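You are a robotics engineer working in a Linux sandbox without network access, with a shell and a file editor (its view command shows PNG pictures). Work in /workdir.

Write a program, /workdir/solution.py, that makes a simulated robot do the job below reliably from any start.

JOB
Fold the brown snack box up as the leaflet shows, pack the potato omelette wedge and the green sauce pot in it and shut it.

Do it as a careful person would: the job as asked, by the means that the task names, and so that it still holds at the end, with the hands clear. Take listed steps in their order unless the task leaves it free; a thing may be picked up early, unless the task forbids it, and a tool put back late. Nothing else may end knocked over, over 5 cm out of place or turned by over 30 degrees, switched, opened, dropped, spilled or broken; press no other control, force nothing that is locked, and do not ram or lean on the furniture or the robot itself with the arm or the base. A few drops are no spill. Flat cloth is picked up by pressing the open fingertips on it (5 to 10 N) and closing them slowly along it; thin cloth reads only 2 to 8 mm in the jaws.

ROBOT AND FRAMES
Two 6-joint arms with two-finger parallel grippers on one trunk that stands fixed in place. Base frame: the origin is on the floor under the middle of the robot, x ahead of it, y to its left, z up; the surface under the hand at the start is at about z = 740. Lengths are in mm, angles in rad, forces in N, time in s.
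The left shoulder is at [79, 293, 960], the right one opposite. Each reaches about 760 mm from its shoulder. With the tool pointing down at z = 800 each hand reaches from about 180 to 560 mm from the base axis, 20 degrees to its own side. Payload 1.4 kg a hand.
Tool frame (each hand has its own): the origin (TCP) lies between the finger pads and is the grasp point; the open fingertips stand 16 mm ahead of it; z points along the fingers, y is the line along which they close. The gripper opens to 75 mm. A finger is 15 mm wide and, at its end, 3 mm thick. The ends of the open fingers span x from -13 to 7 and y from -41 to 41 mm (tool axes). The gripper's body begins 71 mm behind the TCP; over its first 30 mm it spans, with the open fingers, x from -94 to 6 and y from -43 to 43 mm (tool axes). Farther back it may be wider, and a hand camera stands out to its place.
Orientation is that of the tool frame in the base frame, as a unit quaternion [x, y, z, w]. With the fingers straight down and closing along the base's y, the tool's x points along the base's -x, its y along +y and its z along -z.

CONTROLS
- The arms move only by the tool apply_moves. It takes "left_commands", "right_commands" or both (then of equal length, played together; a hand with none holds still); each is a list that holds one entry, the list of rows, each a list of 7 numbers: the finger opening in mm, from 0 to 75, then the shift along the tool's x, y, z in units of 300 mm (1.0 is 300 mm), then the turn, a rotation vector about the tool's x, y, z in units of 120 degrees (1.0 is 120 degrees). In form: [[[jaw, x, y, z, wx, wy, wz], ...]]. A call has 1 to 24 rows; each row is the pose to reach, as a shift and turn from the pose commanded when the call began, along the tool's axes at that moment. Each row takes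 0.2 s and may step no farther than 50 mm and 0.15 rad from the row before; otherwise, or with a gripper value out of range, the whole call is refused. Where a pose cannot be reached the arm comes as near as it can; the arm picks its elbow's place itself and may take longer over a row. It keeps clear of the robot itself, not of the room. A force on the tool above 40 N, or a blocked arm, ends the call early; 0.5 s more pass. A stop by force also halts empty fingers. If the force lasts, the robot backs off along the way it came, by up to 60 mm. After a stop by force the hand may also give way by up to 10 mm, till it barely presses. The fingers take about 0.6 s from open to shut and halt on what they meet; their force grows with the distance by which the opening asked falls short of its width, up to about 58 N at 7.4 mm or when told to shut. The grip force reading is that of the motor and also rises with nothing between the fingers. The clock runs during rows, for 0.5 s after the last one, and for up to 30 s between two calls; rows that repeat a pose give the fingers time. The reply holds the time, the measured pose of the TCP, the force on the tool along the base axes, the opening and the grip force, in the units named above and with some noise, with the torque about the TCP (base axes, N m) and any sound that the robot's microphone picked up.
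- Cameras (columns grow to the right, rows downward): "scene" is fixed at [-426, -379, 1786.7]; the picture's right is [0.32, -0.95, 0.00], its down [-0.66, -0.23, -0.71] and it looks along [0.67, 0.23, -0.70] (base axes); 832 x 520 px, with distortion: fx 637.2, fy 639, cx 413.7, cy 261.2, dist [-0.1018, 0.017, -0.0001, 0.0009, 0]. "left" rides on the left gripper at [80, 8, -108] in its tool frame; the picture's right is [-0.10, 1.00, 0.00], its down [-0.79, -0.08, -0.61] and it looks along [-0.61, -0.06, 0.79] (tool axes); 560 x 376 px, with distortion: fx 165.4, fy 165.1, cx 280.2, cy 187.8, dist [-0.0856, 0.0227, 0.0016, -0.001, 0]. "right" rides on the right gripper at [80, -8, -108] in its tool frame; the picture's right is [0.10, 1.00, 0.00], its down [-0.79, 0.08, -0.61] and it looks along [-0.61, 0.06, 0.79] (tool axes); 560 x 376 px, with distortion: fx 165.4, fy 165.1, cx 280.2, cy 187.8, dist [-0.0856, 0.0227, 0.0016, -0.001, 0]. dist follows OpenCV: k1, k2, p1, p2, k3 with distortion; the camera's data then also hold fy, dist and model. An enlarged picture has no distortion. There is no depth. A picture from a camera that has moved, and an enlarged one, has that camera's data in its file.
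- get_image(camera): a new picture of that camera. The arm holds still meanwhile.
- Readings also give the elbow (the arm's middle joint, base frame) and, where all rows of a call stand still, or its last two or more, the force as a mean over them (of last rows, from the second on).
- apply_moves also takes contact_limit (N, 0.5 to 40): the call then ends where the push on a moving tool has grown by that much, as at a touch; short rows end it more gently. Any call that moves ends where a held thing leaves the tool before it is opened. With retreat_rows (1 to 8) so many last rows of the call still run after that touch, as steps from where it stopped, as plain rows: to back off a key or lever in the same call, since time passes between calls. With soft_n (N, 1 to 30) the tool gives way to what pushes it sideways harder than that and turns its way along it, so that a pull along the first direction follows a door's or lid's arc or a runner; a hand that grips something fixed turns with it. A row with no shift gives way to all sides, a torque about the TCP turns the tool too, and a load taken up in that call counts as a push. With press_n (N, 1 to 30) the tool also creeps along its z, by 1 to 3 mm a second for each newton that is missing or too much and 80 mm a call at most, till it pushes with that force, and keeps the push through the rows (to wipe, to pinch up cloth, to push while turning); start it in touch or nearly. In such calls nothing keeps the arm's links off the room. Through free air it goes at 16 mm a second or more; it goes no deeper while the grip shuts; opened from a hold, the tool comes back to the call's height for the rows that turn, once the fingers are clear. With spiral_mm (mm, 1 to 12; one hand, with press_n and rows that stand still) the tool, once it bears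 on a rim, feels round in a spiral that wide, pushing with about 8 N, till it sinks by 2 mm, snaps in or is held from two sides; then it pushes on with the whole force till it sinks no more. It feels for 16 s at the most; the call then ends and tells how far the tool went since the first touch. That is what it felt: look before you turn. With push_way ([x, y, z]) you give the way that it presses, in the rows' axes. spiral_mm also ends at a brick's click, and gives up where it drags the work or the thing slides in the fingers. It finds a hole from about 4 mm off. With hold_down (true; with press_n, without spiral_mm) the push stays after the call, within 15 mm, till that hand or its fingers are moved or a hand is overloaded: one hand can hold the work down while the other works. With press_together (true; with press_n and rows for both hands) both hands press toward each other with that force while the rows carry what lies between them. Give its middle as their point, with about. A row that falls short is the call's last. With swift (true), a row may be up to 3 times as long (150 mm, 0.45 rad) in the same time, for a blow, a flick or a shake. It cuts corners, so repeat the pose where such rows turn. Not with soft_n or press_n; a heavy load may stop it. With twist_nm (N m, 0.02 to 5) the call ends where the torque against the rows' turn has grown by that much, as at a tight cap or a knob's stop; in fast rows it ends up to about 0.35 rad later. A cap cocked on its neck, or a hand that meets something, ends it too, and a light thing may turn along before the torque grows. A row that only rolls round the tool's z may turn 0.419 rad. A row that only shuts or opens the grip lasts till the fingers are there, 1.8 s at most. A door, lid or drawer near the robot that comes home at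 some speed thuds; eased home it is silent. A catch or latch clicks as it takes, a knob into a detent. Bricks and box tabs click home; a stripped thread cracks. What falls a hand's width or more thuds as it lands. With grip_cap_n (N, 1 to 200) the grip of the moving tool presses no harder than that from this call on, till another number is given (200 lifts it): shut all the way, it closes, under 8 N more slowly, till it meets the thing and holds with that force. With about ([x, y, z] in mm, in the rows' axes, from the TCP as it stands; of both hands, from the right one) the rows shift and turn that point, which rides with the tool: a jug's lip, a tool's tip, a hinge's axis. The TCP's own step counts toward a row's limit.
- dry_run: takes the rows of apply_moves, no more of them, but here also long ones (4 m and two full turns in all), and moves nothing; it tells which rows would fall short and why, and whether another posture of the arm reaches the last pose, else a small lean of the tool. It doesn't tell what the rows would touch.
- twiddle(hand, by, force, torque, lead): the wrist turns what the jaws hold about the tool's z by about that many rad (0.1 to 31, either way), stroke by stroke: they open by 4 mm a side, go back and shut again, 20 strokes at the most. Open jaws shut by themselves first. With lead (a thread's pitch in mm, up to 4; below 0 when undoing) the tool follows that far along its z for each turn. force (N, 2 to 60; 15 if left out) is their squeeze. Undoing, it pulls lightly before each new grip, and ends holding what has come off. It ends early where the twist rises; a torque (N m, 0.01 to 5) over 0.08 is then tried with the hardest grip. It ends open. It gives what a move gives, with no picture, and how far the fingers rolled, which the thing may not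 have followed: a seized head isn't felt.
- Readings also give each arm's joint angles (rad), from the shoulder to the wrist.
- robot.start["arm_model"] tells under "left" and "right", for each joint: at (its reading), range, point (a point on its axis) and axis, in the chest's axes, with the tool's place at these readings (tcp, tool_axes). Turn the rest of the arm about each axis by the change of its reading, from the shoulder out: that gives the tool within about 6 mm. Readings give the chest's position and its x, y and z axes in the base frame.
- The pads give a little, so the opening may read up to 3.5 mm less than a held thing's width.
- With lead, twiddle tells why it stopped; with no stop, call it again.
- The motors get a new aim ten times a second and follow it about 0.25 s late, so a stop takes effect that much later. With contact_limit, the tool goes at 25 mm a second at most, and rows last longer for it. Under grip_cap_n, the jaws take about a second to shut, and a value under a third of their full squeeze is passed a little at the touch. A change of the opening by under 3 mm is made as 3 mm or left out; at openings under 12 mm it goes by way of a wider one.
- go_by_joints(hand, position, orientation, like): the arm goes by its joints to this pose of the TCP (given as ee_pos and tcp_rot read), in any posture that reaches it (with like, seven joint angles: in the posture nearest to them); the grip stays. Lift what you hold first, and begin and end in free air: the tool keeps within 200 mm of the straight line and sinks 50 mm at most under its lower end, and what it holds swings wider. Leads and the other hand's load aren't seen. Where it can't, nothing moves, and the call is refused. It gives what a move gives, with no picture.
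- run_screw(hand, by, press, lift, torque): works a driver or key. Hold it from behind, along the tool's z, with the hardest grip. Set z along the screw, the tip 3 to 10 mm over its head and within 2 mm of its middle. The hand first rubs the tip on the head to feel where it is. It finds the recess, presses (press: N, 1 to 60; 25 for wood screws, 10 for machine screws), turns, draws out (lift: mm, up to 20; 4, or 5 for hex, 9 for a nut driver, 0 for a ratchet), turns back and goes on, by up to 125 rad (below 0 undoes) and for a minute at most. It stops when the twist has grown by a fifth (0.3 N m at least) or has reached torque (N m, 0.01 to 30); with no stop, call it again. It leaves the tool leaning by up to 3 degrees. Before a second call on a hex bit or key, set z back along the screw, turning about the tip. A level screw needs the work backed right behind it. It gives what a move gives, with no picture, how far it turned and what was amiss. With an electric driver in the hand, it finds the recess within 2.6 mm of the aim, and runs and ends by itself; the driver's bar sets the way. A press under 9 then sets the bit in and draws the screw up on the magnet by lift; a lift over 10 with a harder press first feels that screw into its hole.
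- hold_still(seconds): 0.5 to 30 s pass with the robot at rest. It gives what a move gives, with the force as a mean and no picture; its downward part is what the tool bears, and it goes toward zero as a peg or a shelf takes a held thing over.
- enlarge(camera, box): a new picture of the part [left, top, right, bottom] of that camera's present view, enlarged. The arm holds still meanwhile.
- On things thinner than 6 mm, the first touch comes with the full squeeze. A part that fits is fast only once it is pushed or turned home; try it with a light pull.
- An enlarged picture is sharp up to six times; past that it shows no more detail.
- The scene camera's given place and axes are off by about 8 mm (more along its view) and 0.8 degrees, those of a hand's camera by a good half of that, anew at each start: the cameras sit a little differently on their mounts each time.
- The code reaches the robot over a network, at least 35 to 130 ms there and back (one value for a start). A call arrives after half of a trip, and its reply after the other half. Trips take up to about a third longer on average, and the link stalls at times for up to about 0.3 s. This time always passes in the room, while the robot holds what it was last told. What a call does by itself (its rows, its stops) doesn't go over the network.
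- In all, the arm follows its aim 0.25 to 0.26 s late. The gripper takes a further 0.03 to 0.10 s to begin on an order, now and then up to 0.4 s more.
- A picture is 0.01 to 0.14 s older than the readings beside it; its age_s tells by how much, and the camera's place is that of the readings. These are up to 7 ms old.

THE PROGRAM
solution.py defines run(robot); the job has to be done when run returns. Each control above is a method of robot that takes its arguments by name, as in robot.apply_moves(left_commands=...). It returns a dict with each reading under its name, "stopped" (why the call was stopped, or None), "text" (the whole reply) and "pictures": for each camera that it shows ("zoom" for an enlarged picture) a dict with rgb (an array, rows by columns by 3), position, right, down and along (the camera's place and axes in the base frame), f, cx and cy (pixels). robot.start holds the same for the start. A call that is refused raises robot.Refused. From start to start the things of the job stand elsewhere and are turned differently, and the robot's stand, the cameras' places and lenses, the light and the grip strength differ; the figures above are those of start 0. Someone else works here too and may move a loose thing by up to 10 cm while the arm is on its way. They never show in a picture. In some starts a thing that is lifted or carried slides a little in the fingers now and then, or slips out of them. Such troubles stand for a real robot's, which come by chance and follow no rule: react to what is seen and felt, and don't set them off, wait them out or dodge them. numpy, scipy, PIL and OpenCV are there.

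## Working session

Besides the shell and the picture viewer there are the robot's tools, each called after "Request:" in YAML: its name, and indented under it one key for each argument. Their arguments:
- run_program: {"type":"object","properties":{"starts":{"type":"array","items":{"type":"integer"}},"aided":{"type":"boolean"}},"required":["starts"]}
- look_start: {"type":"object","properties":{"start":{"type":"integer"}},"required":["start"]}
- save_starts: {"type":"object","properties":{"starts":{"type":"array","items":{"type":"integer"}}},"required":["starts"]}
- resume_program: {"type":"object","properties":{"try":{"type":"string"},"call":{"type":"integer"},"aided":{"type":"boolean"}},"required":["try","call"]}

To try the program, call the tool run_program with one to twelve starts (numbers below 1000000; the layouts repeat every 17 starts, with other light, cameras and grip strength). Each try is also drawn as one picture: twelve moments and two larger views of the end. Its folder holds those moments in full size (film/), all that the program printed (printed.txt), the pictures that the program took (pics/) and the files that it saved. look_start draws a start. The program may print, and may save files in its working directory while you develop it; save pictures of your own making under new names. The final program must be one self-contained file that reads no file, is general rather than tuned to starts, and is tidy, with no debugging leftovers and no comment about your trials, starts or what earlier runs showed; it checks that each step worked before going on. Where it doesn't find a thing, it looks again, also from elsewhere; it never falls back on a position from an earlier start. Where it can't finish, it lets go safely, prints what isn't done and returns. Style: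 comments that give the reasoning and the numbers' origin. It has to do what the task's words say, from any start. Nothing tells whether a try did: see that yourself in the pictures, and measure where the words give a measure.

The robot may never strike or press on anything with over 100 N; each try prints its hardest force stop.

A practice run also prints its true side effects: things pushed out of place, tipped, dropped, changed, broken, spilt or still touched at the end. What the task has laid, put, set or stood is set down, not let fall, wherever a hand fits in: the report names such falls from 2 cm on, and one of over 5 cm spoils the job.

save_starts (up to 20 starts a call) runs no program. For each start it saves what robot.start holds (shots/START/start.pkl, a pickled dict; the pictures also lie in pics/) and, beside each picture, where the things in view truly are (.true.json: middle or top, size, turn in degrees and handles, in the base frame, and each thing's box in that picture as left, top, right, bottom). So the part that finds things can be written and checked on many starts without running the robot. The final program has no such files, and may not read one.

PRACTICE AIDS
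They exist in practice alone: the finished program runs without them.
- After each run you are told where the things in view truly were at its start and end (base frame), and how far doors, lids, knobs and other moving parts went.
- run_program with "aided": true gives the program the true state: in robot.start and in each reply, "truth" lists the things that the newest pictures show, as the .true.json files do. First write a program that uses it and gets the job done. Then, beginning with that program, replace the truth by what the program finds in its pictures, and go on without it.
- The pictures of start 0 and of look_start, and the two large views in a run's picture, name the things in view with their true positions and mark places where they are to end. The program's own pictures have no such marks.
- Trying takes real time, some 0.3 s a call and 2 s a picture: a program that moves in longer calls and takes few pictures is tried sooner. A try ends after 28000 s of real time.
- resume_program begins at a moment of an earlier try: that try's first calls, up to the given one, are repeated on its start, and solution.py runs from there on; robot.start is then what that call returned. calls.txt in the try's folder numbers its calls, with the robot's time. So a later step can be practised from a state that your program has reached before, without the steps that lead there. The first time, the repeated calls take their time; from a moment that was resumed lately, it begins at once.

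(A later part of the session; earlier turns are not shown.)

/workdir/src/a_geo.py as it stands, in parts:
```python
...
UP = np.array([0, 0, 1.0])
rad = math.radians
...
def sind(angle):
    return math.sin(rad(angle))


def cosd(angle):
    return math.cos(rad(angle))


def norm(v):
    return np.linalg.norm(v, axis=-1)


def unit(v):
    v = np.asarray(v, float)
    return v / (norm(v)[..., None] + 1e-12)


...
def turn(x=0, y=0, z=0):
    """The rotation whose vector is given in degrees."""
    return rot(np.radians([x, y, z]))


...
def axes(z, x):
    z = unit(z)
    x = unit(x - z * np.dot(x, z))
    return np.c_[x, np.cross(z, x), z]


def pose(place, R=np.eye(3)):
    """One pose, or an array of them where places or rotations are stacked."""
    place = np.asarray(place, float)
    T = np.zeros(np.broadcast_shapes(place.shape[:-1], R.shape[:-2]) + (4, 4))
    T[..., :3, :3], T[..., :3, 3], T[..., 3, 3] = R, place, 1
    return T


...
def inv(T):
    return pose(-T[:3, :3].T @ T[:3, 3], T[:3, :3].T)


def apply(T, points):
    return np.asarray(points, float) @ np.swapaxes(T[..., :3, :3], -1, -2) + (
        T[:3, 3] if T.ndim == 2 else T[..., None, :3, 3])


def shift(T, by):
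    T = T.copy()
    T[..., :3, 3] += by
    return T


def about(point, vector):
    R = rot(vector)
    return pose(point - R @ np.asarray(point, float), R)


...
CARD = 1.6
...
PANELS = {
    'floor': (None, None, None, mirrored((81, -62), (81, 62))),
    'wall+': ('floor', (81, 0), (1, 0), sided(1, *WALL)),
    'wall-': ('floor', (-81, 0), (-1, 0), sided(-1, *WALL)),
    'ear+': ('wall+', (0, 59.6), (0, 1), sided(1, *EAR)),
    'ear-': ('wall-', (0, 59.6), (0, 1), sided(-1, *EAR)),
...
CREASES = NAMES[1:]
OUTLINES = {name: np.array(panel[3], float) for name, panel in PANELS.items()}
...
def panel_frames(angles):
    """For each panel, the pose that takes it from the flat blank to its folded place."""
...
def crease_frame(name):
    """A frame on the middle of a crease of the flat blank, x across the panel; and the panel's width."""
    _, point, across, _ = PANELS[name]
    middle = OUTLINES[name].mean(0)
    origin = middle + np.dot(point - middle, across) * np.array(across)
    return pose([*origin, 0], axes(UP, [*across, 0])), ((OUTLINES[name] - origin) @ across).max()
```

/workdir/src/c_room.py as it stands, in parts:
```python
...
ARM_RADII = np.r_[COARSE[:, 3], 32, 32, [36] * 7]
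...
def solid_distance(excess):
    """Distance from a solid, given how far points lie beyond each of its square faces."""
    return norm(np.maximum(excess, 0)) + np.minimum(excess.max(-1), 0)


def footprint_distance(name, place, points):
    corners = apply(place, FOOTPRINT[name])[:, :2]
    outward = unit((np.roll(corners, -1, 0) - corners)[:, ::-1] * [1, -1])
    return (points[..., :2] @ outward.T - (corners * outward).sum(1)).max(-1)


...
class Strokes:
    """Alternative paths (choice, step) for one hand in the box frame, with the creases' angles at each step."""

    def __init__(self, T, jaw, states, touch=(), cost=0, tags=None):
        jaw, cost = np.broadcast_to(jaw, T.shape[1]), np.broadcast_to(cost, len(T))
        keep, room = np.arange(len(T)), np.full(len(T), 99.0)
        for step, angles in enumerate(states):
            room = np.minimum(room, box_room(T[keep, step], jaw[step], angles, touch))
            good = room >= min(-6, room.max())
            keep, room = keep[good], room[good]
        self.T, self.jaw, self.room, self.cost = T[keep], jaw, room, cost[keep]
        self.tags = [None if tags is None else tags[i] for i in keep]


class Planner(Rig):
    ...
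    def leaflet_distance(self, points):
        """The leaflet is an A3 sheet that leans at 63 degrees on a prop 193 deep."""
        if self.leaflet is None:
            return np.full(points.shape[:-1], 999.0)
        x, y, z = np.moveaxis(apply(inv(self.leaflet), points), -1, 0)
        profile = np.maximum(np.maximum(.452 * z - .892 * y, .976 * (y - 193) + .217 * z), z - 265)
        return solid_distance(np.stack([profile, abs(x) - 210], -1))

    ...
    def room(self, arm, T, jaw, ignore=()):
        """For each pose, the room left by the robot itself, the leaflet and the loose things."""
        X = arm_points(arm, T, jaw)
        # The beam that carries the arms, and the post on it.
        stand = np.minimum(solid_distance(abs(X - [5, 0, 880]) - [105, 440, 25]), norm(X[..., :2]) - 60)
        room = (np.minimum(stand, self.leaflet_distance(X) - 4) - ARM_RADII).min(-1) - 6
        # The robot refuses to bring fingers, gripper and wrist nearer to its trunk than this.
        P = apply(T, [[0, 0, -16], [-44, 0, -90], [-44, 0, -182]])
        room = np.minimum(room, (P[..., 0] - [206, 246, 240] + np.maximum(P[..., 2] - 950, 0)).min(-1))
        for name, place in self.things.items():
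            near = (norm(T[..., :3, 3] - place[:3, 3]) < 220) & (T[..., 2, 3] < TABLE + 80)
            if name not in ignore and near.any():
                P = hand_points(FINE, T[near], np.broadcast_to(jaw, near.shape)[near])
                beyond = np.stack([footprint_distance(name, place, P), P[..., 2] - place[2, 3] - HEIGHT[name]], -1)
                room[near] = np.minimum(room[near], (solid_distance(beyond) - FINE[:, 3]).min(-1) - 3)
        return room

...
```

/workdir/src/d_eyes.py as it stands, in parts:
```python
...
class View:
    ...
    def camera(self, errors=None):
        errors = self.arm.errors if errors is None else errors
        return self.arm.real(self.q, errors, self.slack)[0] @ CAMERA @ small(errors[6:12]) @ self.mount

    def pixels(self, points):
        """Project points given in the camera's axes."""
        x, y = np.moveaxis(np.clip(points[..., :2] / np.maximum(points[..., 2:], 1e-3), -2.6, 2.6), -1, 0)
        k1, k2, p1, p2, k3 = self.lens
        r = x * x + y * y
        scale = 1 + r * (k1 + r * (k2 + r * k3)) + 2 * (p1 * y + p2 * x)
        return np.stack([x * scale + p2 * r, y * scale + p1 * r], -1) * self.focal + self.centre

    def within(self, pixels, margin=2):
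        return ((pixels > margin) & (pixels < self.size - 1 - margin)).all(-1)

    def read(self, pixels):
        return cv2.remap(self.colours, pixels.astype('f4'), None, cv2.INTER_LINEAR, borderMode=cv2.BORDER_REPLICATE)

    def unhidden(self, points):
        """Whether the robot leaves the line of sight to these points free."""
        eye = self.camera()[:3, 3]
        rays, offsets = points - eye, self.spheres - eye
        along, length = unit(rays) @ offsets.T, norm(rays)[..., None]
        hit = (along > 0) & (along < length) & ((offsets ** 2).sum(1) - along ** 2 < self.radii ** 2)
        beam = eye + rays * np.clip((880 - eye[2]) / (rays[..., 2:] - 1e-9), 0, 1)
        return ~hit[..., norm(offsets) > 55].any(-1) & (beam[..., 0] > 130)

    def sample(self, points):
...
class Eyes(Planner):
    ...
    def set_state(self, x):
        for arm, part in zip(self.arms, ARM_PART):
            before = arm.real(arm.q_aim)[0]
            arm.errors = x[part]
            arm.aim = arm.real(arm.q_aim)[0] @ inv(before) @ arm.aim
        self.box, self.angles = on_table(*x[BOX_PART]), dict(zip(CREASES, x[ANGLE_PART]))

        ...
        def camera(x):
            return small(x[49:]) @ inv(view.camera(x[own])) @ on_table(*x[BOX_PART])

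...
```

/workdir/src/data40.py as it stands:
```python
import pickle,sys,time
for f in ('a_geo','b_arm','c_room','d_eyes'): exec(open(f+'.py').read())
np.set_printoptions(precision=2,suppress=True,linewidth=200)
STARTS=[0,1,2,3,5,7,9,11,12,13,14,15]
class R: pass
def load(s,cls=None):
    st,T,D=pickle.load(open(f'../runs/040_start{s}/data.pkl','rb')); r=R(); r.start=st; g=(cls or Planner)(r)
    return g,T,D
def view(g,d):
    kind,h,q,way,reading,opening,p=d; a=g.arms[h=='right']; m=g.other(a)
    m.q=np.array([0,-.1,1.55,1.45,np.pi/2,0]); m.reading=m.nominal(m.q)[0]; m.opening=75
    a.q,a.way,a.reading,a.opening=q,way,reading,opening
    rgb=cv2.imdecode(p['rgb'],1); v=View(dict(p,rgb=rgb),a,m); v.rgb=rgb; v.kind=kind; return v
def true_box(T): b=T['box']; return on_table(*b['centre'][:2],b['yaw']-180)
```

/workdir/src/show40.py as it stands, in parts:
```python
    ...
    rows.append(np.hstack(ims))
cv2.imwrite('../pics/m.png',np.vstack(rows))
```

```bash
cd /workdir; cut -c1-260 dev/e16.py; cut -c1-260 dev/e15.py; grep -l "'flap'" runs/03[5-8]*/solution.py 2>/dev/null | head; ls runs/036* | head -20; grep -h "flap" runs/03[4-7]*/printed.txt | cut -c1-200 | head -20
```

```text
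START=16
PRE={'wall+':22,'wall-':13,'inner':12,'flap':17,'B':pose([394,-64,740],rv([0,0,rad(-19)]))}
def run(robot):
    g=setup(robot); h='left'; a=g.arm[h]
    for n,y in(('wall+',-15),('wall-',15)):
        g.fold('right',n,y,[(x,y) for x in(0,-25,25) for y in(95,-100,-150)]); see(g)
    for n in('ear+','ear-'):
        g.ear('left',n); see(g)
    g.front(h); T=a.des; show(g,h,g.B,'alone')
    g.go({h:[(T,0)]},hold=6,grip_cap_n=58); show(g,h,g.B,'hard')
def run(robot):
    g=setup(robot); g.clear('left'); h='right'; a=g.arm[h]
    g.drag('right',pose([365,-110,740],rv([0,0,rad(-25)]))); see(g); g.clear(h)
    H=g.holds([(-20,100)]); i,m=g.choose('left',H,50,cost=lean(H[:,0])*.1); g.press('left',H[i,1],25,50); see(g)
    n='wall+'; C,L=crease(n); C=g.B@C; d=C[:3,0]
    for name,x,ln,jaw in(('xface',-1,0,0),('xface',-1,-6,0),('side',0,0,0),('side',0,10,0),('side',0,25,0),('pad',0,-7,40),('pad',0,-14,40),('corner',-.7,0,0),('corner',-.7,-8,0)):
        R=C[:3,:3]@rv([0,rad(ln),0])@axes(-UP,[x,-math.sqrt(1-x*x),0]); line=[]
        X=outline(pose([0,0,0],R),jaw); X=X[X[:,2]<X[:,2].min()+2.5]; off=np.array([*(d[:2]*(X@d).min()),X[:,2].min()])
        T=pose(app(C,[L,-15,0])-off,R); g.travel(h,shift(T,UP*40+d*8),jaw)
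        for S,down in((4,3),(8,3),(8,7)):
            g.go({h:[shift(T,d*8+UP*8),shift(T,d*6+UP*2),(shift(T,d*5),jaw,-UP*down),(shift(T,d*2),jaw,-UP*down-d*down*.5)]+[(T,jaw,-UP*down-d*(down*.7+S*k)) for k in(.3,.6,1)]},hold=1); e=app(inv(C),a.true()[:3,3])-app(inv(C),T[:3,3])
            g.go({h:[(T,jaw,-UP*down*.4-d*S),(T,jaw,-d*S)]+[(shift(T,UP*z),jaw,-d*S) for z in(2,4,6,8)]},hold=1); e2=app(inv(C),a.true()[:3,3])-app(inv(C),T[:3,3])
            w=tang(g.o).get(n,-1); line.append(f"S{S}d{down} x{e[0]:.0f}>{e2[0]:.0f} z{e[2]:.0f}>{e2[2]:.0f} w{w:.1f}")
            g.go({h:[(shift(T,UP*8),jaw),shift(T,UP*14+d*10)]},hold=1); w=tang(g.o).get(n,0)
            if w>.4:
                P=shift(T,-d*15+UP*CARD); g.go({h:[shift(P,UP*20),(P,jaw,-UP*6),shift(P,UP*14)]}); line[-1]+=f" r{w:.1f}/{tang(g.o).get(n,0):.1f}"
        print(name,ln,' | '.join(line),truth(g.o)['box']['centre']); g.release(h,40)
    g.release('left')
runs/035_start16/solution.py
runs/036_start16/solution.py
runs/037_start16/solution.py
runs/038_start16/solution.py
calls.txt
film
film.png
pics
printed.txt
solution.py
t462 touch r p [57. 69. 66.] err [-3.  6. -3.] jaw 0 G 42 | ear+=90 ear-=90 flap=17 front=90 inner=126 top=54 wall+=90 wall-=90 box 394 -63 741 160 t0
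t464 F4 r p [56. 68. 61.] err [-3.  5. -8.] jaw 0 G 43 | ear+=90 ear-=90 flap=17 front=90 inner=126 top=54 wall+=90 wall-=90 box 394 -63 741 160 t0
t465 F8 r p [57. 68. 59.] err [ -3.   4. -10.] jaw 0 G 43 | ear+=90 ear-=90 flap=17 front=90 inner=126 top=54 wall+=90 wall-=90 box 394 -63 741 160 t0
t466 F12 r p [57. 68. 58.] err [ -3.   4. -11.] jaw 0 G 42 | ear+=90 ear-=90 flap=17 front=90 inner=126 top=54 wall+=90 wall-=90 box 394 -63 741 160 t0
t468 F16 r p [57. 68. 57.] err [ -2.   4. -12.] jaw 0 G 43 | ear+=90 ear-=90 flap=17 front=90 inner=126 top=54 wall+=90 wall-=90 box 394 -63 741 160 t0
t469 F20 r p [57. 67. 55.] err [ -2.   3. -13.] jaw 0 G 42 | ear+=90 ear-=90 flap=17 front=90 inner=126 top=54 wall+=90 wall-=90 box 394 -63 741 160 t0
t470 F24 r p [57. 67. 54.] err [ -2.   3. -15.] jaw 0 G 42 | ear+=90 ear-=90 flap=17 front=90 inner=126 top=54 wall+=90 wall-=90 box 394 -63 741 160 t0
t473 light l p [ 1. 58. 35.] err [ 0. -0. -0.] jaw 6 G 7 | ear+=90 ear-=90 flap=17 front=90 inner=125 top=54 wall+=90 wall-=90 box 394 -63 741 160 t0
t475 F8 r p [57. 68. 59.] err [-2.  4. -9.] jaw 0 G 42 | ear+=90 ear-=90 flap=17 front=90 inner=125 top=55 wall+=90 wall-=90 box 394 -63 741 160 t0
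t476 F12 r p [57. 68. 58.] err [ -2.   4. -11.] jaw 0 G 42 | ear+=90 ear-=90 flap=17 front=90 inner=124 top=55 wall+=90 wall-=90 box 394 -63 741 160 t0
t478 F16 r p [57. 67. 57.] err [ -2.   3. -12.] jaw 0 G 42 | ear+=90 ear-=90 flap=17 front=90 inner=124 top=56 wall+=90 wall-=90 box 394 -63 741 160 t0
t479 F20 r p [57. 67. 55.] err [ -2.   4. -14.] jaw 0 G 42 | ear+=90 ear-=90 flap=17 front=90 inner=123 top=56 wall+=90 wall-=90 box 394 -63 741 160 t0
t480 F24 r p [57. 67. 54.] err [ -2.   3. -15.] jaw 0 G 42 | ear+=90 ear-=90 flap=17 front=90 inner=118 top=62 wall+=90 wall-=90 box 394 -63 741 160 t0
t482 F28 r p [56. 65. 51.] err [ -3.   1. -17.] jaw 0 G 42 | ear+=90 ear-=90 flap=17 front=90 inner=118 top=61 wall+=90 wall-=90 box 394 -63 741 160 t0
t484 up r p [ 59.  71. 104.] err [-1.  7. -5.] jaw 0 G 42 | ear+=90 ear-=90 flap=17 front=90 inner=120 top=60 wall+=90 wall-=90 box 394 -63 741 160 t0
t486 off l p [ 1. 56. 87.] err [ 0. -1. -7.] jaw 40 G 0 | ear+=89 ear-=89 flap=17 front=52 inner=76 top=34 wall+=90 wall-=90 box 389 -69 741 160 t0
t463 moved l p [-34.  58.  32.] err [ 2. -2.  2.] jaw 5 G 26 | back=-1 ear-=90 flap=17 front=90 inner=126 top=54 wall+=90 wall-=90 box 358 -52 742 159 t1
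t468 touch r p [63. 58. 68.] err [-1. -0.  1.] jaw 0 G 44 | back=-1 ear-=90 flap=17 front=90 inner=126 top=54 wall+=90 wall-=90 box 358 -51 742 159 t1
t470 light l p [-35.  58.  32.] err [ 1. -2.  2.] jaw 6 G 8 | back=-1 ear-=90 flap=17 front=90 inner=125 top=54 wall+=90 wall-=90 box 358 -51 742 159 t1
t471 F4 r p [59. 51. 51.] err [ -5.  -7. -16.] jaw 0 G 44 | back=-1 ear-=90 flap=17 front=90 inner=125 top=54 wall+=90 wall-=90 box 358 -51 742 159 t1
```

```bash
cd /workdir; for d in runs/036_start16 runs/037_start16; do sed -n '/^def run(robot)/,$p' $d/solution.py | cut -c1-250; cut -c1-190 $d/printed.txt | head -34; done; ls runs | tail -22 | tr '\n' ' '
```

```text
def run(robot):
    g=setup(robot); h='right'; a=g.arm[h]; l=g.arm['left']; l.jaw=0
    L=g.B@pose([-36,59.7,30],axes(-UP,[-1,0,0])@rv([0,rad(-33),0])); print(L[:3,2])
    if gap(l.des,L)[0]>80: g.travel('left',L)
    H=g.holds([(0,-150),(25,-150)]); i,m=g.choose(h,H,50,cost=lean(H[:,0])*.1); g.press(h,H[i,1],14,50)
    g.sync('left'); g.go({'left':[(l.des,14),(l.des,14)]},grip_cap_n=200); g.go({'left':[(L,14)]},step=8,turn=.06); g.go({'left':[(L,0)]},hold=5,grip_cap_n=25); g.release(h); see(g); show(g,'left',g.B,'moved')
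    R=np.array([rv([rad(b),0,0])@rv([0,rad(c),0])@axes(-UP,[0,f,0]) for b in(10,20,30) for c in(0,10,20,30,-10,-20) for f in(1,-1)])
    T=g.B@poses(np.array([64,58,67]),R)
    P=np.stack([shift(T,UP*40),T],1); i,m=g.choose(h,P,0,cost=lean(R)*.1,touch=('front','top','inner','ear+','ear-','wall+'),what='ridge'); T=T[i]
    g.travel(h,shift(T,UP*40),0); g.go({h:[shift(T,UP*8),shift(T,UP*3),T]}); show(g,h,g.B,'touch')
    g.go({'left':[(l.des,0)]},hold=4,grip_cap_n=4); show(g,'left',g.B,'light')
    for F in(4,8,12,16,20,24,28,32):
        g.go({h:[(T,0,-UP*F)]},hold=3); show(g,h,g.B,f'F{F}')
    g.go({h:[(T,0,-UP*20)]},hold=1); g.go({'left':[(l.des,9)]},hold=4,grip_cap_n=200); show(g,'left',g.B,'loose')
    for F in(24,28,32):
        g.go({h:[(T,0,-UP*F)]},hold=3); show(g,h,g.B,f'F{F}')
    g.go({'left':[(l.des,0)]},hold=5,grip_cap_n=25); show(g,'left',g.B,'tight')
    g.release(h,40); show(g,h,g.B,'up')
    g.go({'left':[(l.des,40),(l.des,40),(l.des,40),shift(l.des,UP*60)]},hold=4,grip_cap_n=200); show(g,'left',g.B,'off')
[ 0.5 -0.2 -0.8]
t471 moved l p [-26.  59.  35.] err [ 9. -1.  5.] jaw 5 G 26 | back=-1 ear-=90 flap=17 front=90 inner=126 top=53 wall+=90 wall-=90 box 393 -63 741 160 t0
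ridge right z [-0.17, 0.34, -0.93] x [-0.0, -0.94, -0.34] {'reach': 27, 'table': 86, 'room': 99, 'trunk': 99, 'pot': 99, 'wedge': 99, 'box': 73, 'rival': 21}
t477 touch r p [64. 58. 69.] err [-0. -0.  2.] jaw 0 G 43 | back=-1 ear-=90 flap=17 front=90 inner=126 top=54 wall+=90 wall-=90 box 393 -63 741 160 t0
t479 light l p [-27.  59.  35.] err [ 8. -1.  5.] jaw 6 G 9 | back=-1 ear-=90 flap=17 front=90 inner=125 top=54 wall+=90 wall-=90 box 392 -62 741 160 t0
t480 F4 r p [62. 55. 61.] err [-2. -3. -6.] jaw 0 G 43 | back=-1 ear-=90 flap=17 front=90 inner=125 top=55 wall+=90 wall-=90 box 392 -62 741 160 t0
t482 F8 r p [62. 55. 60.] err [-2. -3. -7.] jaw 0 G 43 | ear-=90 flap=17 front=90 inner=125 top=55 wall+=90 wall-=90 box 392 -62 741 160 t0
t483 F12 r p [61. 54. 59.] err [-3. -4. -8.] jaw 0 G 43 | ear-=90 flap=17 front=90 inner=124 top=55 wall+=90 wall-=90 box 391 -62 741 160 t0
t484 F16 r p [61. 54. 58.] err [-3. -4. -9.] jaw 0 G 43 | ear-=90 flap=17 front=90 inner=124 top=55 wall+=90 wall-=90 box 391 -62 741 160 t0
t486 F20 r p [61. 53. 57.] err [ -3.  -5. -10.] jaw 0 G 43 | ear-=90 flap=17 front=90 inner=124 top=56 wall+=90 wall-=90 box 391 -62 741 160 t0
t487 F24 r p [61. 52. 54.] err [ -3.  -6. -13.] jaw 0 G 43 | ear-=90 flap=17 front=90 inner=88 top=92 wall+=90 wall-=90 box 391 -62 741 160 t0 heard: click, click
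t488 F28 r p [59. 51. 51.] err [ -5.  -7. -16.] jaw 0 G 43 | ear-=90 flap=17 front=90 inner=87 top=93 wall+=90 wall-=90 box 391 -62 741 160 t0
t490 F32 r p [59. 49. 47.] err [ -5.  -9. -20.] jaw 0 G 43 | ear-=90 flap=17 front=90 inner=84 top=96 wall+=90 wall-=90 box 391 -62 741 160 t0
t492 loose l p [-30.  60.  33.] err [ 5. -1.  3.] jaw 9 G 0 | ear-=90 flap=17 front=90 inner=84 top=96 wall+=90 wall-=90 box 391 -62 741 160 t0
t494 F24 r p [60. 51. 52.] err [ -4.  -7. -15.] jaw 0 G 43 | ear-=90 flap=17 front=90 inner=84 top=96 wall+=90 wall-=90 box 391 -62 741 160 t0
t495 F28 r p [60. 51. 51.] err [ -4.  -7. -16.] jaw 0 G 43 | ear-=90 flap=17 front=90 inner=84 top=96 wall+=90 wall-=90 box 391 -62 741 160 t0
t497 F32 r p [58. 49. 47.] err [ -6.  -9. -20.] jaw 0 G 43 | ear-=90 flap=17 front=90 inner=84 top=96 wall+=90 wall-=90 box 391 -62 741 160 t0
t499 tight l p [-32.  60.  32.] err [ 3. -1.  2.] jaw 6 G 24 | ear-=90 flap=17 front=90 inner=84 top=96 wall+=90 wall-=90 box 391 -62 741 160 t0
t500 up r p [ 63.  58. 104.] err [-1. -0. -3.] jaw 0 G 43 | ear-=90 flap=17 front=90 inner=84 top=96 wall+=90 wall-=90 box 391 -62 741 160 t0
t503 off l p [-36.  61.  89.] err [-1.  1. -1.] jaw 40 G 0 | ear-=90 flap=17 front=90 inner=84 top=95 wall+=90 wall-=90 box 391 -62 741 160 t0
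def run(robot):
    g=setup(robot); h='right'; a=g.arm[h]; l=g.arm['left']
    g.clear('right'); g.clear('left')
    g.fold('right','flap',0,[(x,y) for x in(0,-25,25) for y in(-100,-140,-165)],peak=162,wait=10); see(g)
    g.raise_lid('right'); see(g)
    # the left hand as a stop in front of the box
    T=g.B@poses([0,66,25],np.array([rv([-rad(t),0,0])@axes(-UP,[e,0,0]) for t in(30,40) for e in(1,-1)])); i,m=g.choose('left',T[:,None],0,touch=('front','top','inner'),what='stop')
    g.travel('left',shift(T[i],g.way([0,30,60])),0); g.go({'left':[shift(T[i],g.way([0,20,0])),T[i]]},step=10)
    T=g.shut('right')
    for F in(3,6,10): g.go({h:[(T,0,-UP*F)]},hold=3); show(g,h,g.B,f'F{F}')
    g.release(h,100); show(g,h,g.B,'up'); g.o=robot.hold_still(seconds=5); show(g,h,g.B,'later')
flap right z[-0.1, 0.2, -1.0] x[-1.0, -0.0, 0.1] p[   0. -205.   14.] hold z[-0.1, -0.2, -1.0] x[-0.2, -0.9, 0.3] p[ -25. -100.    3.] [27. 17. 24.] {}
t526  r p [  -2. -243.   44.] err [-2.  5.  4.] jaw 0 G 44 | ear-=90 flap=89 front=90 inner=84 top=95 wall+=90 wall-=90 box 391 -62 741 160 t0
t529  r p [   2. -201.   12.] err [ 2.  4. -2.] jaw 0 G 43 | ear-=90 flap=163 front=90 inner=84 top=95 wall+=90 wall-=90 box 391 -62 741 160 t0
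ear-=90 flap=98 front=90 inner=84 top=95 wall+=90 wall-=90 box 391 -62 741 160 t0
raise right z[0.0, 0.6, -0.8] x[-0.9, 0.4, 0.3] p[  0. -50. 102.] hold z[-0.0, -0.6, -0.8] x[0.0, 0.8, -0.6] p[0. 0. 5.] [23.  1. 23.] {}
lift right z [0.0, -0.57, -0.82] x [-1.0, 0.0, 0.0] {'reach': 52, 'table': 50, 'room': 87, 'trunk': 99, 'pot': 99, 'wedge': 99, 'box': 58, 'rival': 56}
t562 grip r p [  -3. -237.   29.] err [-3. -0. -1.] jaw 15 G 0 | ear-=90 flap=98 front=90 inner=84 top=95 wall+=90 wall-=90 box 391 -62 741 160 t0
t564 up r p [  -4. -207.   97.] err [-4.  1. -1.] jaw 2 G 10 | back=20 ear-=90 flap=99 front=90 inner=84 lid=6 top=95 wall+=90 wall-=90 box 391 -62 741 160 t0
t567 free r p [  -0. -198.  122.] err [-0.  1.  0.] jaw 30 G 0 | back=14 ear-=90 flap=98 front=90 inner=84 lid=6 top=95 wall+=90 wall-=90 box 391 -62 741 160 t0
raise right z [0.0, 0.59, -0.81] x [-0.87, 0.4, 0.29] {'reach': 126, 'table': 48, 'room': 56, 'trunk': 51, 'pot': 99, 'wedge': 99, 'box': 36, 'rival': 23}
t576  r p [  -3. -225.   44.] err [-3. -2. -3.] jaw 0 G 46 | back=16 ear-=90 flap=98 front=90 inner=84 lid=6 top=95 wall+=90 wall-=90 box 391 -62 741 160 t0
t578  r p [  -3. -198.   91.] err [-3. -1. -2.] jaw 0 G 46 | back=32 ear-=90 flap=98 front=90 inner=84 lid=9 top=95 wall+=90 wall-=90 box 391 -62 741 160 t0
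t580  r p [  -0. -147.  123.] err [-0. -0.  3.] jaw 0 G 46 | back=52 ear-=90 flap=98 front=90 inner=84 lid=9 top=95 wall+=90 wall-=90 box 391 -62 741 160 t0
t581  r p [  -1. -100.  120.] err [-1. -3. -2.] jaw 0 G 46 | back=70 ear-=90 flap=98 front=90 inner=84 lid=10 top=95 wall+=90 wall-=90 box 391 -62 741 160 t0
t583  r p [ -2. -55.  99.] err [-2. -5. -3.] jaw 0 G 47 | back=91 ear-=90 flap=98 front=90 inner=84 lid=11 top=95 wall+=90 wall-=90 box 391 -62 741 160 t0
t595 off r p [  -0. -207.  152.] err [-0.  0.  2.] jaw 0 G 46 | back=91 ear-=90 flap=97 front=90 inner=84 lid=11 top=95 wall+=90 wall-=90 box 391 -62 741 160 t0
stop left z [0.0, -0.5, -0.87] x [-1.0, 0.0, 0.0] {'reach': -32, 'table': 43, 'room': 99, 'trunk': 99, 'pot': 99, 'wedge': 99, 'box': 99, 'rival': 99}
TIGHT travel left {'table': 90, 'room': 0, 'trunk': -73, 'pot': 99, 'wedge': 99, 'box': 36, 'rival': 99}
STOP None ["left hand out of reach, approached as far as the arm can: row 15 (row 15: the arm would meet the robot's body; short by 16.0 mm and 0.105 rad)"]
Traceback (most recent call last):
  File "solution.py", line 452, in run
    g.travel('left',shift(T[i],g.way([0,30,60])),0); g.go({'left':[shift(T[i],g.way([0,20,0])),T[i]]},step=10)
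                                                     ~~~~^^^^^^^^^^^^^^^^^^^^^^^^^^^^^^^^^^^^^^^^^^^^^^^^^^^^^
  File "solution.py", line 91, in go
    if e>25: raise RuntimeError(f'UNREACH {h} {w[0][:3,3]} {round(e)} {q.round(2).tolist()}')
             ^^^^^^^^^^^^^^^^^^^^^^^^^^^^^^^^^^^^^^^^^^^^^^^^^^^^^^^^^^^^^^^^^^^^^^^^^^^^^^^^
RuntimeError: UNREACH left [235.4 279.  765. ] 31 [-0.33, -0.8, 3.05, 0.34, 1.41, 1.26]
030_start16 031_start16 032_start16 033_start16 034_start16 035_start16 036_start16 037_start16 038_start16 039_start16 040_start0 040_start1 040_start11 040_start12 040_start13 040_start14 040_start15 040_start2 040_start3 040_start5 040_start7 040_start9 
```

```bash
cd /workdir/src; cat > t2.py <<'E'
from data40 import *
F=pickle.load(open('fit40.pkl','rb')); ims=[]
for s in (3,12):
    g,T,D=load(s,Eyes); g.box=np.eye(4); g.set_state(F[s][0])
    for d in D:
        if d[0]=='tips': continue
        v=view(g,d); C=v.camera()
        P=np.array([[110,y,z] for z in(905,855) for y in np.linspace(-440,440,60)]); c=apply(inv(C),P); p=v.pixels(c); ok=v.within(p)&(c[:,2]>30)&(p[:,1]<230)
        if ok.sum()<20: continue
        im=v.rgb[...,::-1].copy()
        for u,q in zip(p[ok],P[ok]): cv2.circle(im,tuple(u.round().astype(int)),1,(0,0,255) if q[2]>900 else (0,255,0),-1)
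        cv2.putText(im,f'{d[0]} {C[:3,3].round()}',(5,370),0,.5,(255,255,0)); ims.append(im)
print(len(ims)); ims=ims[::max(1,len(ims)//6)][:6]
cv2.imwrite('../pics/m.png',np.vstack([np.hstack(ims[r*3:r*3+3]) for r in range(2)]))
E
python t2.py
```

```text
17
```

View /workdir/pics/m.png

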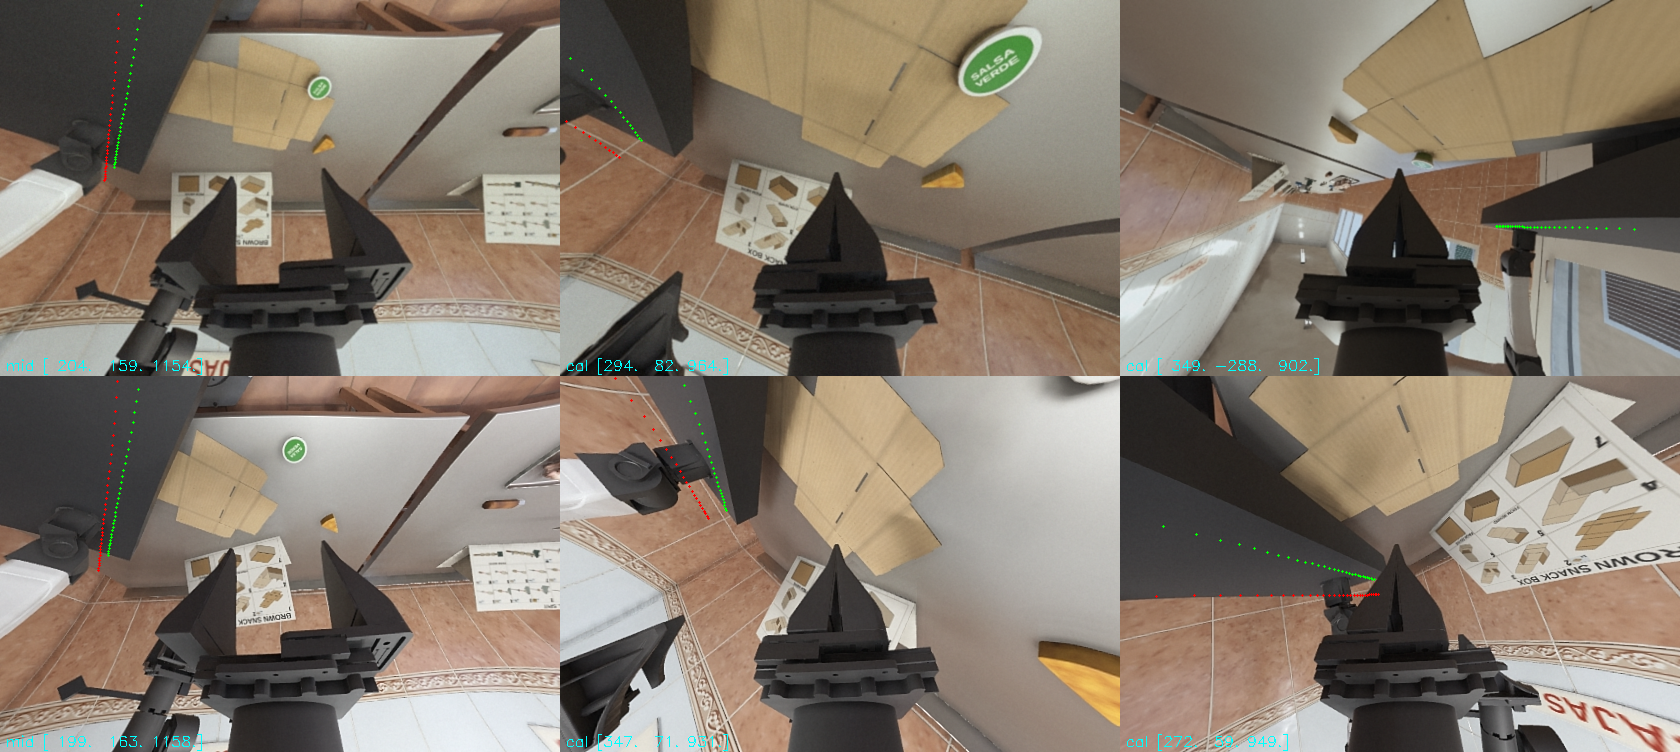

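```bash
cd /workdir/src; cat > t2.py <<'E'
from data40 import *
F=pickle.load(open('fit40.pkl','rb')); acc=0; n=0; accy=0; ny=0
xs=np.arange(60,260,.5); zs=np.arange(960,790,-.5)
for s in STARTS:
    g,T,D=load(s,Eyes); g.box=np.eye(4); g.set_state(F[s][0]); G=g.box@inv(true_box(T))
    for d in D:
        if d[0]=='tips': continue
        v=view(g,d); C=v.camera()
        for y in(-150,0,150):
            P=apply(G,np.stack([*np.meshgrid(xs,zs),np.full((len(zs),len(xs)),y)],-1)[...,[0,2,1]]); c=apply(inv(C),P); p=v.pixels(c); ok=v.within(p)&(c[...,2]>30)&((p[...,1]<165)|(abs(p[...,0]-280)>170))
            acc=acc+ok*(v.read(p)[...,2]>4.65); n=n+ok
im=(255*acc/np.maximum(n,1)*2).clip(0,255).astype('u1'); im=cv2.cvtColor(im,8)
for x in range(60,260,20): cv2.line(im,((x-60)*2,0),((x-60)*2,10),(0,0,255)); cv2.putText(im,str(x),((x-60)*2,22),0,.35,(0,0,255))
for z in range(800,960,20): cv2.line(im,(0,(960-z)*2),(10,(960-z)*2),(0,0,255)); cv2.putText(im,str(z),(12,(960-z)*2+4),0,.35,(0,0,255))
cv2.imwrite('../pics/m.png',cv2.resize(im,None,fx=1.5,fy=1.5))
E
python t2.py
```

```text
(no output)
```

View /workdir/pics/m.png

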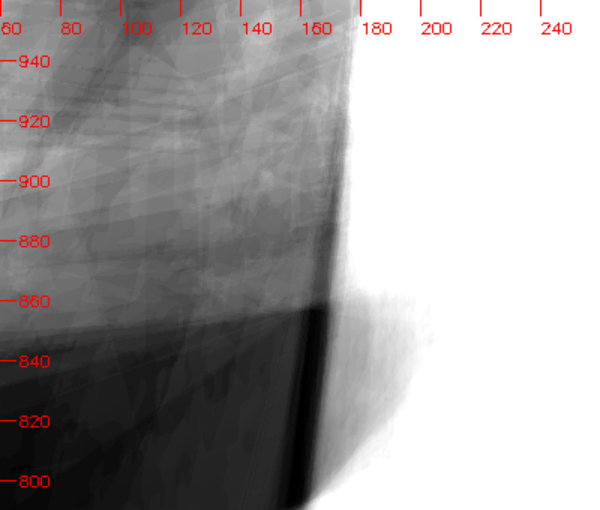

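```bash
cd /workdir/src; python - <<'E'
s=open('c_room.py').read()
s=s.replace("""        # The beam that carries the arms, and the post on it.
        stand = np.minimum(solid_distance(abs(X - [5, 0, 880]) - [105, 440, 25]), norm(X[..., :2]) - 60)
        room = (np.minimum(stand, self.leaflet_distance(X) - 4) - ARM_RADII).min(-1) - 6
""","""        room = (np.minimum(beam_distance(X), self.leaflet_distance(X) - 4) - ARM_RADII).min(-1) - 6
""")
s=s.replace('''def footprint_distance(''','''def beam_distance(points):
    """The beam that carries the arms reaches out to x = 166, between z = 793 and 859."""
    return solid_distance(abs(points - [0, 0, 826]) - [166, 465, 33])


def footprint_distance(''',1)
open('c_room.py','w').write(s)
s=open('d_eyes.py').read()
s=s.replace("""        beam = eye + rays * np.clip((880 - eye[2]) / (rays[..., 2:] - 1e-9), 0, 1)
        return ~hit[..., norm(offsets) > 55].any(-1) & (beam[..., 0] > 130)
""","""        beam = [eye[0] + rays[..., 0] * np.clip((z - eye[2]) / (rays[..., 2] - 1e-9), 0, 1) for z in (793, 859)]
        return ~hit[..., norm(offsets) > 55].any(-1) & (np.minimum(*beam) > 176)
""")
open('d_eyes.py','w').write(s)
E
cat > e_strokes.py <<'E'

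# ------------------------------------------------------------------ strokes, all in the box frame

FRONT_WALL = 'front', 'top', 'inner', 'ear+', 'ear-'  # the layers of the finished front wall
X_WAY, Y_WAY = np.eye(3)[:2]


def pointing(roll):
    """Fingers straight down, with the camera's side toward that bearing."""
    return axes(-UP, [cosd(roll), sind(roll), 0])


def level(rolls, leans):
    """Orientations that lean only about the closing direction, so that both fingertips stay at one height."""
    return np.array([pointing(roll) @ turn(y=lean) for roll in rolls for lean in {*leans, *np.negative(leans)}])


# Leaning by more than about 46 degrees puts the gripper's body on the table.
ANY = np.array([turn(lean * sind(way), -lean * cosd(way)) @ pointing(roll) for lean in (0, 12, 24, 36, 46)
                for way in range(0, 360 if lean else 1, 30) for roll in range(0, 360, 30)])
LEVEL = level(range(0, 360, 15), (0, 15, 28, 40))


def lean(T):
    return np.degrees(np.arccos(np.clip(-T[..., 2, 2], -1, 1)))


def lowest(R):
    """How far the shut fingertips' lowest corner lies under their middle."""
    return 5.5 * abs(R[..., 2, 0]) + 1.5 * abs(R[..., 2, 1])


def above(point, R, floor):
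    """Poses at a point, raised where needed so that the fingertips stay above that height."""
    T = pose(point, R)
    T[..., 2, 3] = np.maximum(T[..., 2, 3], floor + lowest(R))
    return T


def finger_edges(T, jaw):
    """Points on the long edges of both fingers, 31 on each, 2 mm apart from the tip back."""
    z = np.arange(0, 62, 2.0)
    thick, far, near = np.interp(z, [0, 30, 72], [2, 7, 23]), -np.interp(z, [0, 45, 62], [5, 45, 65]), 6 + 0 * z
    return apply(T, np.concatenate([np.c_[x, side * (jaw / 2 + y), -z] for side in (1, -1)
                                    for x, y in ((near, thick), (far, .6 * thick), (near, 0 * z), (far, 0 * z))]))


def to_touch(T, jaw, name, angles, way):
    """Slide poses along a way till the fingers just touch the panel's outside; and how far up the finger."""
    frame = panel_frames(angles)[name]
    X, local = apply(inv(frame), finger_edges(T, jaw)), way @ frame[:3, :3]
    slide = -X[..., 2] / local[2]
    spot = X[..., :2] + slide[..., None] * local[:2]
    slide[~((spot > OUTLINES[name].min(0) - 1) & (spot < OUTLINES[name].max(0) + 1)).all(-1)] = -99
    far = slide.max(-1)
    return shift(T, np.where(far > -99, far, 0)[..., None] * way), slide.argmax(-1) % 31 * 2.0


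def holds(spots, states, jaw=50):
    """Open fingertips come down on a flat panel and pin it to the table."""
    T = np.concatenate([above([x, y, 0], LEVEL, CARD) for x, y in spots])
    return Strokes([shift(T, 75 * UP)] + [T] * (len(states) - 1), jaw, states, cost=.1 * lean(T))


def pinches(name, angles, tilt):
    """One open finger beside the panel's edge and one behind its crease; then the hand tips up about the latter."""
    crease, width = crease_frame(name)
    options = [(y, roll, top) for y in (0, -25, 25) for roll in (90, -90) for top in (43, 37, 31, 25)]
    paths = []
    for y, roll, top in options:
        T = pose([width + 3.5 - 37.5, y, CARD / 2], turn(y=tilt) @ pointing(roll))
        paths.append([shift(T, 75 * UP), T] + [about([width - 66, y, 0], [0, -rad(k), 0]) @ T for k in (top / 2, top)])
    return Strokes(np.swapaxes(crease @ np.array(paths), 0, 1), 75, [angles] * 4, (name,),
                   [abs(y) / 25 + (43 - top) / 3 for y, _, top in options])


def fold_pose(name, angles, along, R):
    """Shut fingertips behind a panel, a little under its free edge; and the way out of the panel there."""
    crease, width = crease_frame(name)
    crease, angle = panel_frames(angles)[PANELS[name][0]] @ crease, angles[name]
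    radial, bite = np.array([cosd(angle), 0, sind(angle)]), np.interp(angle, [15, 55, 90], [8, 10, 15])
    point = apply(crease, [0, along, CARD / 2] + width * radial - bite * (UP if angle < 80 else radial))
    out = crease[:3, :3] @ ([1, 0, 0] if angle < 115 else [sind(angle), 0, -cosd(angle)])
    return to_touch(above(point, R, 2), 0, name, angles, out)[0], out


def folds(name, angles, along, peak):
    """The fingertips slide under a lifted panel's edge and push it over; their flank must not overhang that edge."""
    out = crease_frame(name)[0][:3, 0]
    X = finger_edges(above([0, 0, -99], ANY, 0), 0)
    overhang = np.subtract(*(np.where(X[..., 2] < z, -X @ out, -99).max(1) for z in (16, 4)))
    R, overhang = ANY[overhang < 2.6], overhang[overhang < 2.6]
    states = [{**angles, name: k} for k in np.maximum([0, 0, 50, 90, 125, peak], angles[name])]
    T = [fold_pose(name, state, along, R)[0] for state in states]
    return Strokes([shift(T[0], 60 * UP + 15 * out)] + T[1:], 0, states, (name,), .05 * lean(R) + 2 * overhang)


def ear_pose(name, angles, R):
    """Shut fingertips behind an ear, low down: higher up they would lean over it and jam it."""
    frame = panel_frames(angles)[name]
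    out = unit(-frame[:3, 2] * [1, 1, 0])
    return *to_touch(pose(apply(frame, [105 if name == 'ear+' else -105, 101.6, 0]), R), 0, name, angles, out), out


def ear_pushes(name, angles, peak):
    states = [{**angles, name: k} for k in np.maximum([-99, -99, 30, 70, 110, peak], angles[name])]
    T, up_finger, out = zip(*(ear_pose(name, state, ANY) for state in states))
    return Strokes([shift(T[0], 60 * UP + 12 * out[0]), *T[1:]], 0, states, (name,),
                   .05 * lean(ANY) + .1 * np.mean(up_finger, 0))


def wall_grips(name, angles):
    """The fingers come down astride a side wall, to the table, and hold it 2 degrees short of upright."""
    side = 1 if name == 'wall+' else -1
    R = turn(y=2 * side) @ level((90, -90), (0, 15, 28, 40))
    T = np.concatenate([above([81 * side, y, 0], R, CARD) for y in (-42, -25)])
    return Strokes([shift(T, 75 * UP), T], 36, [angles] * 2, (name,), .1 * lean(T))


def front_path(angles, x, roll, sideways):
    """The rear fingertip leads the inner wall up, over the ears and down, while the other comes before the front wall.

    Gives (pose, jaw, way out of the inner wall, angles) for each step. The hand ends leaning sideways by that much.
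    """
    front, bend = min(angles['front'], 80), angles['top'] + angles['inner']
    upright = min(max(bend + 10, 40), 150)
    steps = [(f, np.interp(f, [front, 84], [bend, upright])) for f in np.linspace(front, 84, 15)]
    steps += [(np.interp(b, [55, 90, 135, 170], [84, 76, 76, 82]), b) for b in np.linspace(upright, 167, 15)[1:]]
    path = []
    for f, b in steps:
        state = {**angles, 'front': f, 'top': min(b / 4, 20), 'inner': b - min(b / 4, 20)}
        state.update({ear: max(angles[ear], f) for ear in ('ear+', 'ear-')})
        frame, total = panel_frames(state)['inner'], f + b
        point, out = apply(frame, [x, 129 + np.interp(total, [20, 100], [48, 42]), 0]), -frame[:3, 2]
        R = turn(x=-np.interp(total, [60, 120, 170], [48, 40, 0])) @ pointing(roll)
        R = R @ turn(y=sideways * np.interp(total, [60, 170], [0, 1]))
        if total < 180:
            jaw = np.interp(point[2], [45, 95], [0, 52]) if b <= upright else 52
        else:
            jaw = apply(frame, [0, 129, 0])[1] + 11 - point[1]
        jaw *= jaw >= 12  # the gripper makes smaller openings by way of a wide one
        if total < 50:
            out = unit([0, 1, -total / 50])
            point[2] = max(point[2] - np.interp(total, [20, 50], [10, 0]), 3 + lowest(R))
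        T = pose(point + R[:, 1] * np.sign(R[1, 1]) * jaw / 2, R)
        path.append((to_touch(T, jaw, 'inner', state, out)[0] if total < 180 else shift(T, lowest(R) * UP), jaw, out, state))
    return path


def front_strokes(angles, x):
    """The last step is the grip on the front wall, beside which the other hand needs room."""
    options = [(x, roll, sideways) for roll in (0, 180) for sideways in (0, 12, -12, 23, -23, 33, -33)]
    paths = [front_path(angles, *option)[::4] for option in options]
    T = [np.array([path[k][0] for path in paths]) for k in range(len(paths[0]))]
    _, jaws, _, states = zip(*paths[0])
    grip = T[-1].copy()
    grip[:, 1, 3] = 59.5
    return Strokes([shift(T[0], [0, 25, 60]), *T, grip], [0, *jaws, 6], [angles, *states, states[-1]], FRONT_WALL,
                   [abs(sideways) / 8 for *_, sideways in options], options)


def ridge_presses(angles, x):
    """The flat end of the shut fingers on the front wall's ridge, sloping so that it cannot slip off outward."""
    tilts = [(inward, sideways, roll) for inward in (10, 20, 30) for sideways in range(-30, 31, 10) for roll in (90, -90)]
    T = pose([x, 58, 67], np.array([turn(x=a) @ turn(y=b) @ pointing(roll) for a, b, roll in tilts]))
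    state = {**angles, 'front': 90, 'top': 54, 'inner': 126}
    return Strokes([shift(T, 40 * UP), T], 0, [state] * 2, FRONT_WALL + ('wall+', 'wall-'),
                   [abs(a - 20) / 3 + abs(b) / 10 for a, b, _ in tilts])


def front_grips(angles):
    T = np.concatenate([pose([x, 59.5, 30], level((0, 180), (0, 20, 33, 45))) for x in (-35, -10, 15, 35)])
    return Strokes([shift(T, 60 * UP), T], 30, [angles] * 2, FRONT_WALL, .1 * lean(T))


def flap_lifts(angles):
    """The standing flap is the handle by which the lid comes off the table."""
    leans = [0, 15, -15, 30, -30] * 2
    grips = pose([0, -271, CARD / 2], np.array([axes(Y_WAY, X_WAY * (1 if k < 5 else -1)) @ turn(y=a) for k, a in enumerate(leans)]))
    states = [{**angles, 'back': max(b, angles['back']), 'lid': b / 2 or angles['lid'], 'flap': angles['flap'] - .7 * b}
              for b in (0, 0, 6, 12, 18)]
    T = [panel_frames(state)['flap'] @ grips for state in states]
    return Strokes([shift(T[0], 60 * UP)] + T[1:], 30, states, ('flap', 'lid'), np.abs(leans) / 10)


def lid_pose(angles, R, along):
    """Shut fingertips on the lid's outside, that far from its crease; while it is low, under its far end."""
    frame = panel_frames(angles)['lid']
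    point, out = apply(frame, [0, -124 - along, 0]), -frame[:3, 2]
    if angles['back'] + angles['lid'] < 60:
        point, out = apply(frame, [0, -241, 0]) - 18 * UP, -Y_WAY
    return *to_touch(above(point, R, 3), 0, 'lid', angles, out), out


def lid_raises(angles):
    """Pushed from behind, the back wall's crease yields before the lid's and stops at 91 degrees."""
    stages = [(0, 0, 85)] * 2 + [(16, 8, 85), (30, 13, 85), (48, 15, 85), (70, 12, 64), (95, 10, 40)]
    states = [{**angles, 'back': back, 'lid': lid} if back > angles['back'] else angles for back, lid, _ in stages]
    T, up_finger, _ = zip(*(lid_pose(state, ANY, stage[2]) for state, stage in zip(states, stages)))
    return Strokes([shift(T[0], [0, -45, 20]), *T[1:]], 0, states, ('flap', 'lid'), .2 * np.mean(up_finger, 0) + .03 * lean(ANY))


def flap_hooks(angles):
    """The fingers come down before the flap's edge and draw it back, so that it does not hang over the opening."""
    R = ANY[lean(ANY) < 30]
    X = finger_edges(pose([0, 0, 0], R), 0)
    flank = -np.where(abs(X[..., 2] - 25) < 4, X[..., 1], 99).min(1)
    states = [{**angles, 'lid': min(k, angles['lid'])} for k in (99, 99, 99, -15, -35, -52)]
    T = [pose(apply(panel_frames(state)['flap'], [0, -294.6, CARD / 2]) - 25 * UP + np.outer(flank, Y_WAY), R) for state in states]
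    return Strokes([shift(T[0], [0, 12, 45]), shift(T[1], [0, 12, 0]), *T[2:]], 0, states, ('flap',), .2 * flank + .03 * lean(R))


# While the lid goes down: its angle, where it is pushed, and the flap's angle that clears the front wall.
SHUTTING = (28, 80, 0), (46, 65, 0), (53, 65, 108), (60, 65, 116), (67, 65, 114), (74, 65, 110), (90, 65, 0)


def lid_closes(angles):
    states = [angles] * 2 + [{**angles, 'back': 91, 'lid': max(lid, angles['lid'])} for lid, _, _ in [(angles['lid'] + 3, 0, 0), *SHUTTING]]
    T, up_finger, out = zip(*(lid_pose(state, ANY, along) for state, along in zip(states, [100, 100, 95] + [s[1] for s in SHUTTING])))
    return Strokes([shift(T[0], 25 * out[0] + 20 * UP), *T[1:]], 0, states, ('lid', 'flap', 'back'),
                   .4 * np.mean(up_finger, 0) + .03 * lean(ANY))


def flap_tucks(angles):
    """The fingertips first stand before the front wall as a stop for the box, then push the flap in behind that wall."""
    states = [{**angles, 'back': 91, 'lid': lid, 'flap': flap or angles['flap']} for lid, _, flap in SHUTTING[1:-1]]
    T = []
    for state in states:
        frame = panel_frames(state)['flap']
        T.append(to_touch(above(apply(frame, [0, -280.6, 0]), ANY, 68), 0, 'flap', state, -frame[:3, 2])[0])
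    stop = pose([0, 66, 50], ANY)
    return Strokes([shift(stop, [0, 15, 40]), stop, *T], 0, [angles] * 2 + states, ('flap',) + FRONT_WALL,
                   .1 * abs(lean(ANY) - 36) + 10 * (ANY[:, 1, 2] + 1))


def grasps(name):
    """Hand poses in a thing's frame: the fingertips 4 mm above its underside, across the wedge's straight sides."""
    rolls, height = (range(0, 360, 15), 22) if name == 'pot' else ((0, 15, -15, 180, 195, 165), 13)
    R = level(rolls, (0, 15, 28, 36, 44, 50))
    return pose(height * UP - R[:, :, 2] * ((height - 4 - lowest(R)) / R[:, 2, 2])[:, None], R)
E
python - <<'E'
s=open('c_room.py').read()
s=s.replace('''    """Alternative paths (choice, step) for one hand in the box frame, with the creases' angles at each step."""

    def __init__(self, T, jaw, states, touch=(), cost=0, tags=None):
''','''    """Alternative paths for one hand in the box frame, given step by step with the creases' angles at each."""

    def __init__(self, steps, jaw, states, touch=(), cost=0, tags=None):
        T = np.stack(steps, 1)
''')
open('c_room.py','w').write(s)
E
cat > t.py <<'E'
import time
for f in ('a_geo','b_arm','c_room','d_eyes','e_strokes'): exec(open(f+'.py').read())
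A=dict.fromkeys(CREASES,0.)
def t(n,f,*a):
    t0=time.time(); S=f(*a); print(n,S.T.shape[:2],round(S.room.max()),(S.room>5).sum(),round(time.time()-t0,2))
t('holds',holds,[(0,95),(0,-100),(25,-150)],[A,A]); t('pinch',pinches,'wall+',A,2.3); A['wall+']=12; t('fold',folds,'wall+',A,-15,159)
A.update({'wall+':88,'wall-':95,'ear+':-30,'ear-':-30}); t('ear',ear_pushes,'ear+',A,150); t('grip',wall_grips,'wall+',A)
A.update({'wall-':90,'ear+':88,'ear-':88}); t('pinch inner',pinches,'inner',A,2.3); print(pinches('inner',A,2.3).room.round()); A['inner']=12; t('front',front_strokes,A,-35); print(front_strokes(A,-35).room.round()); t('ridge',ridge_presses,A,64)
A.update(front=90,top=92,inner=88,flap=12); t('flap',folds,'flap',A,0,162); A['flap']=98; t('fg',front_grips,A); t('lift',flap_lifts,A); A.update(back=14,lid=6); t('raise',lid_raises,A)
A.update(back=91,lid=11); t('hook',flap_hooks,A); A.update(back=75,lid=7); t('close',lid_closes,A); t('tuck',flap_tucks,A); print(grasps('pot').shape)
E
python t.py
```

```text
holds (504, 2) 24 432 0.01
pinch (24, 4) 19 24 0.0
fold (179, 6) 28 178 0.04
ear (454, 6) 24 232 0.14
grip (24, 2) 22 18 0.0
pinch inner (12, 4) 3 0 0.01
[-4.  2. -4.  2. -4.  2. -4.  3. -4.  3. -4.  3.]
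front (12, 10) 15 8 0.21
[ 5. 15. -2. 15. -6. 15. 15. 15. 15.  3. 15. 14.]
ridge (42, 2) 83 42 0.0
flap (179, 6) 26 179 0.06
fg (42, 2) 45 31 0.01
lift (10, 5) 50 10 0.01
raise (387, 7) 37 284 0.22
hook (300, 6) 39 270 0.07
close (557, 10) 50 520 0.31
tuck (414, 7) 11 55 0.15
(264, 4, 4)
```

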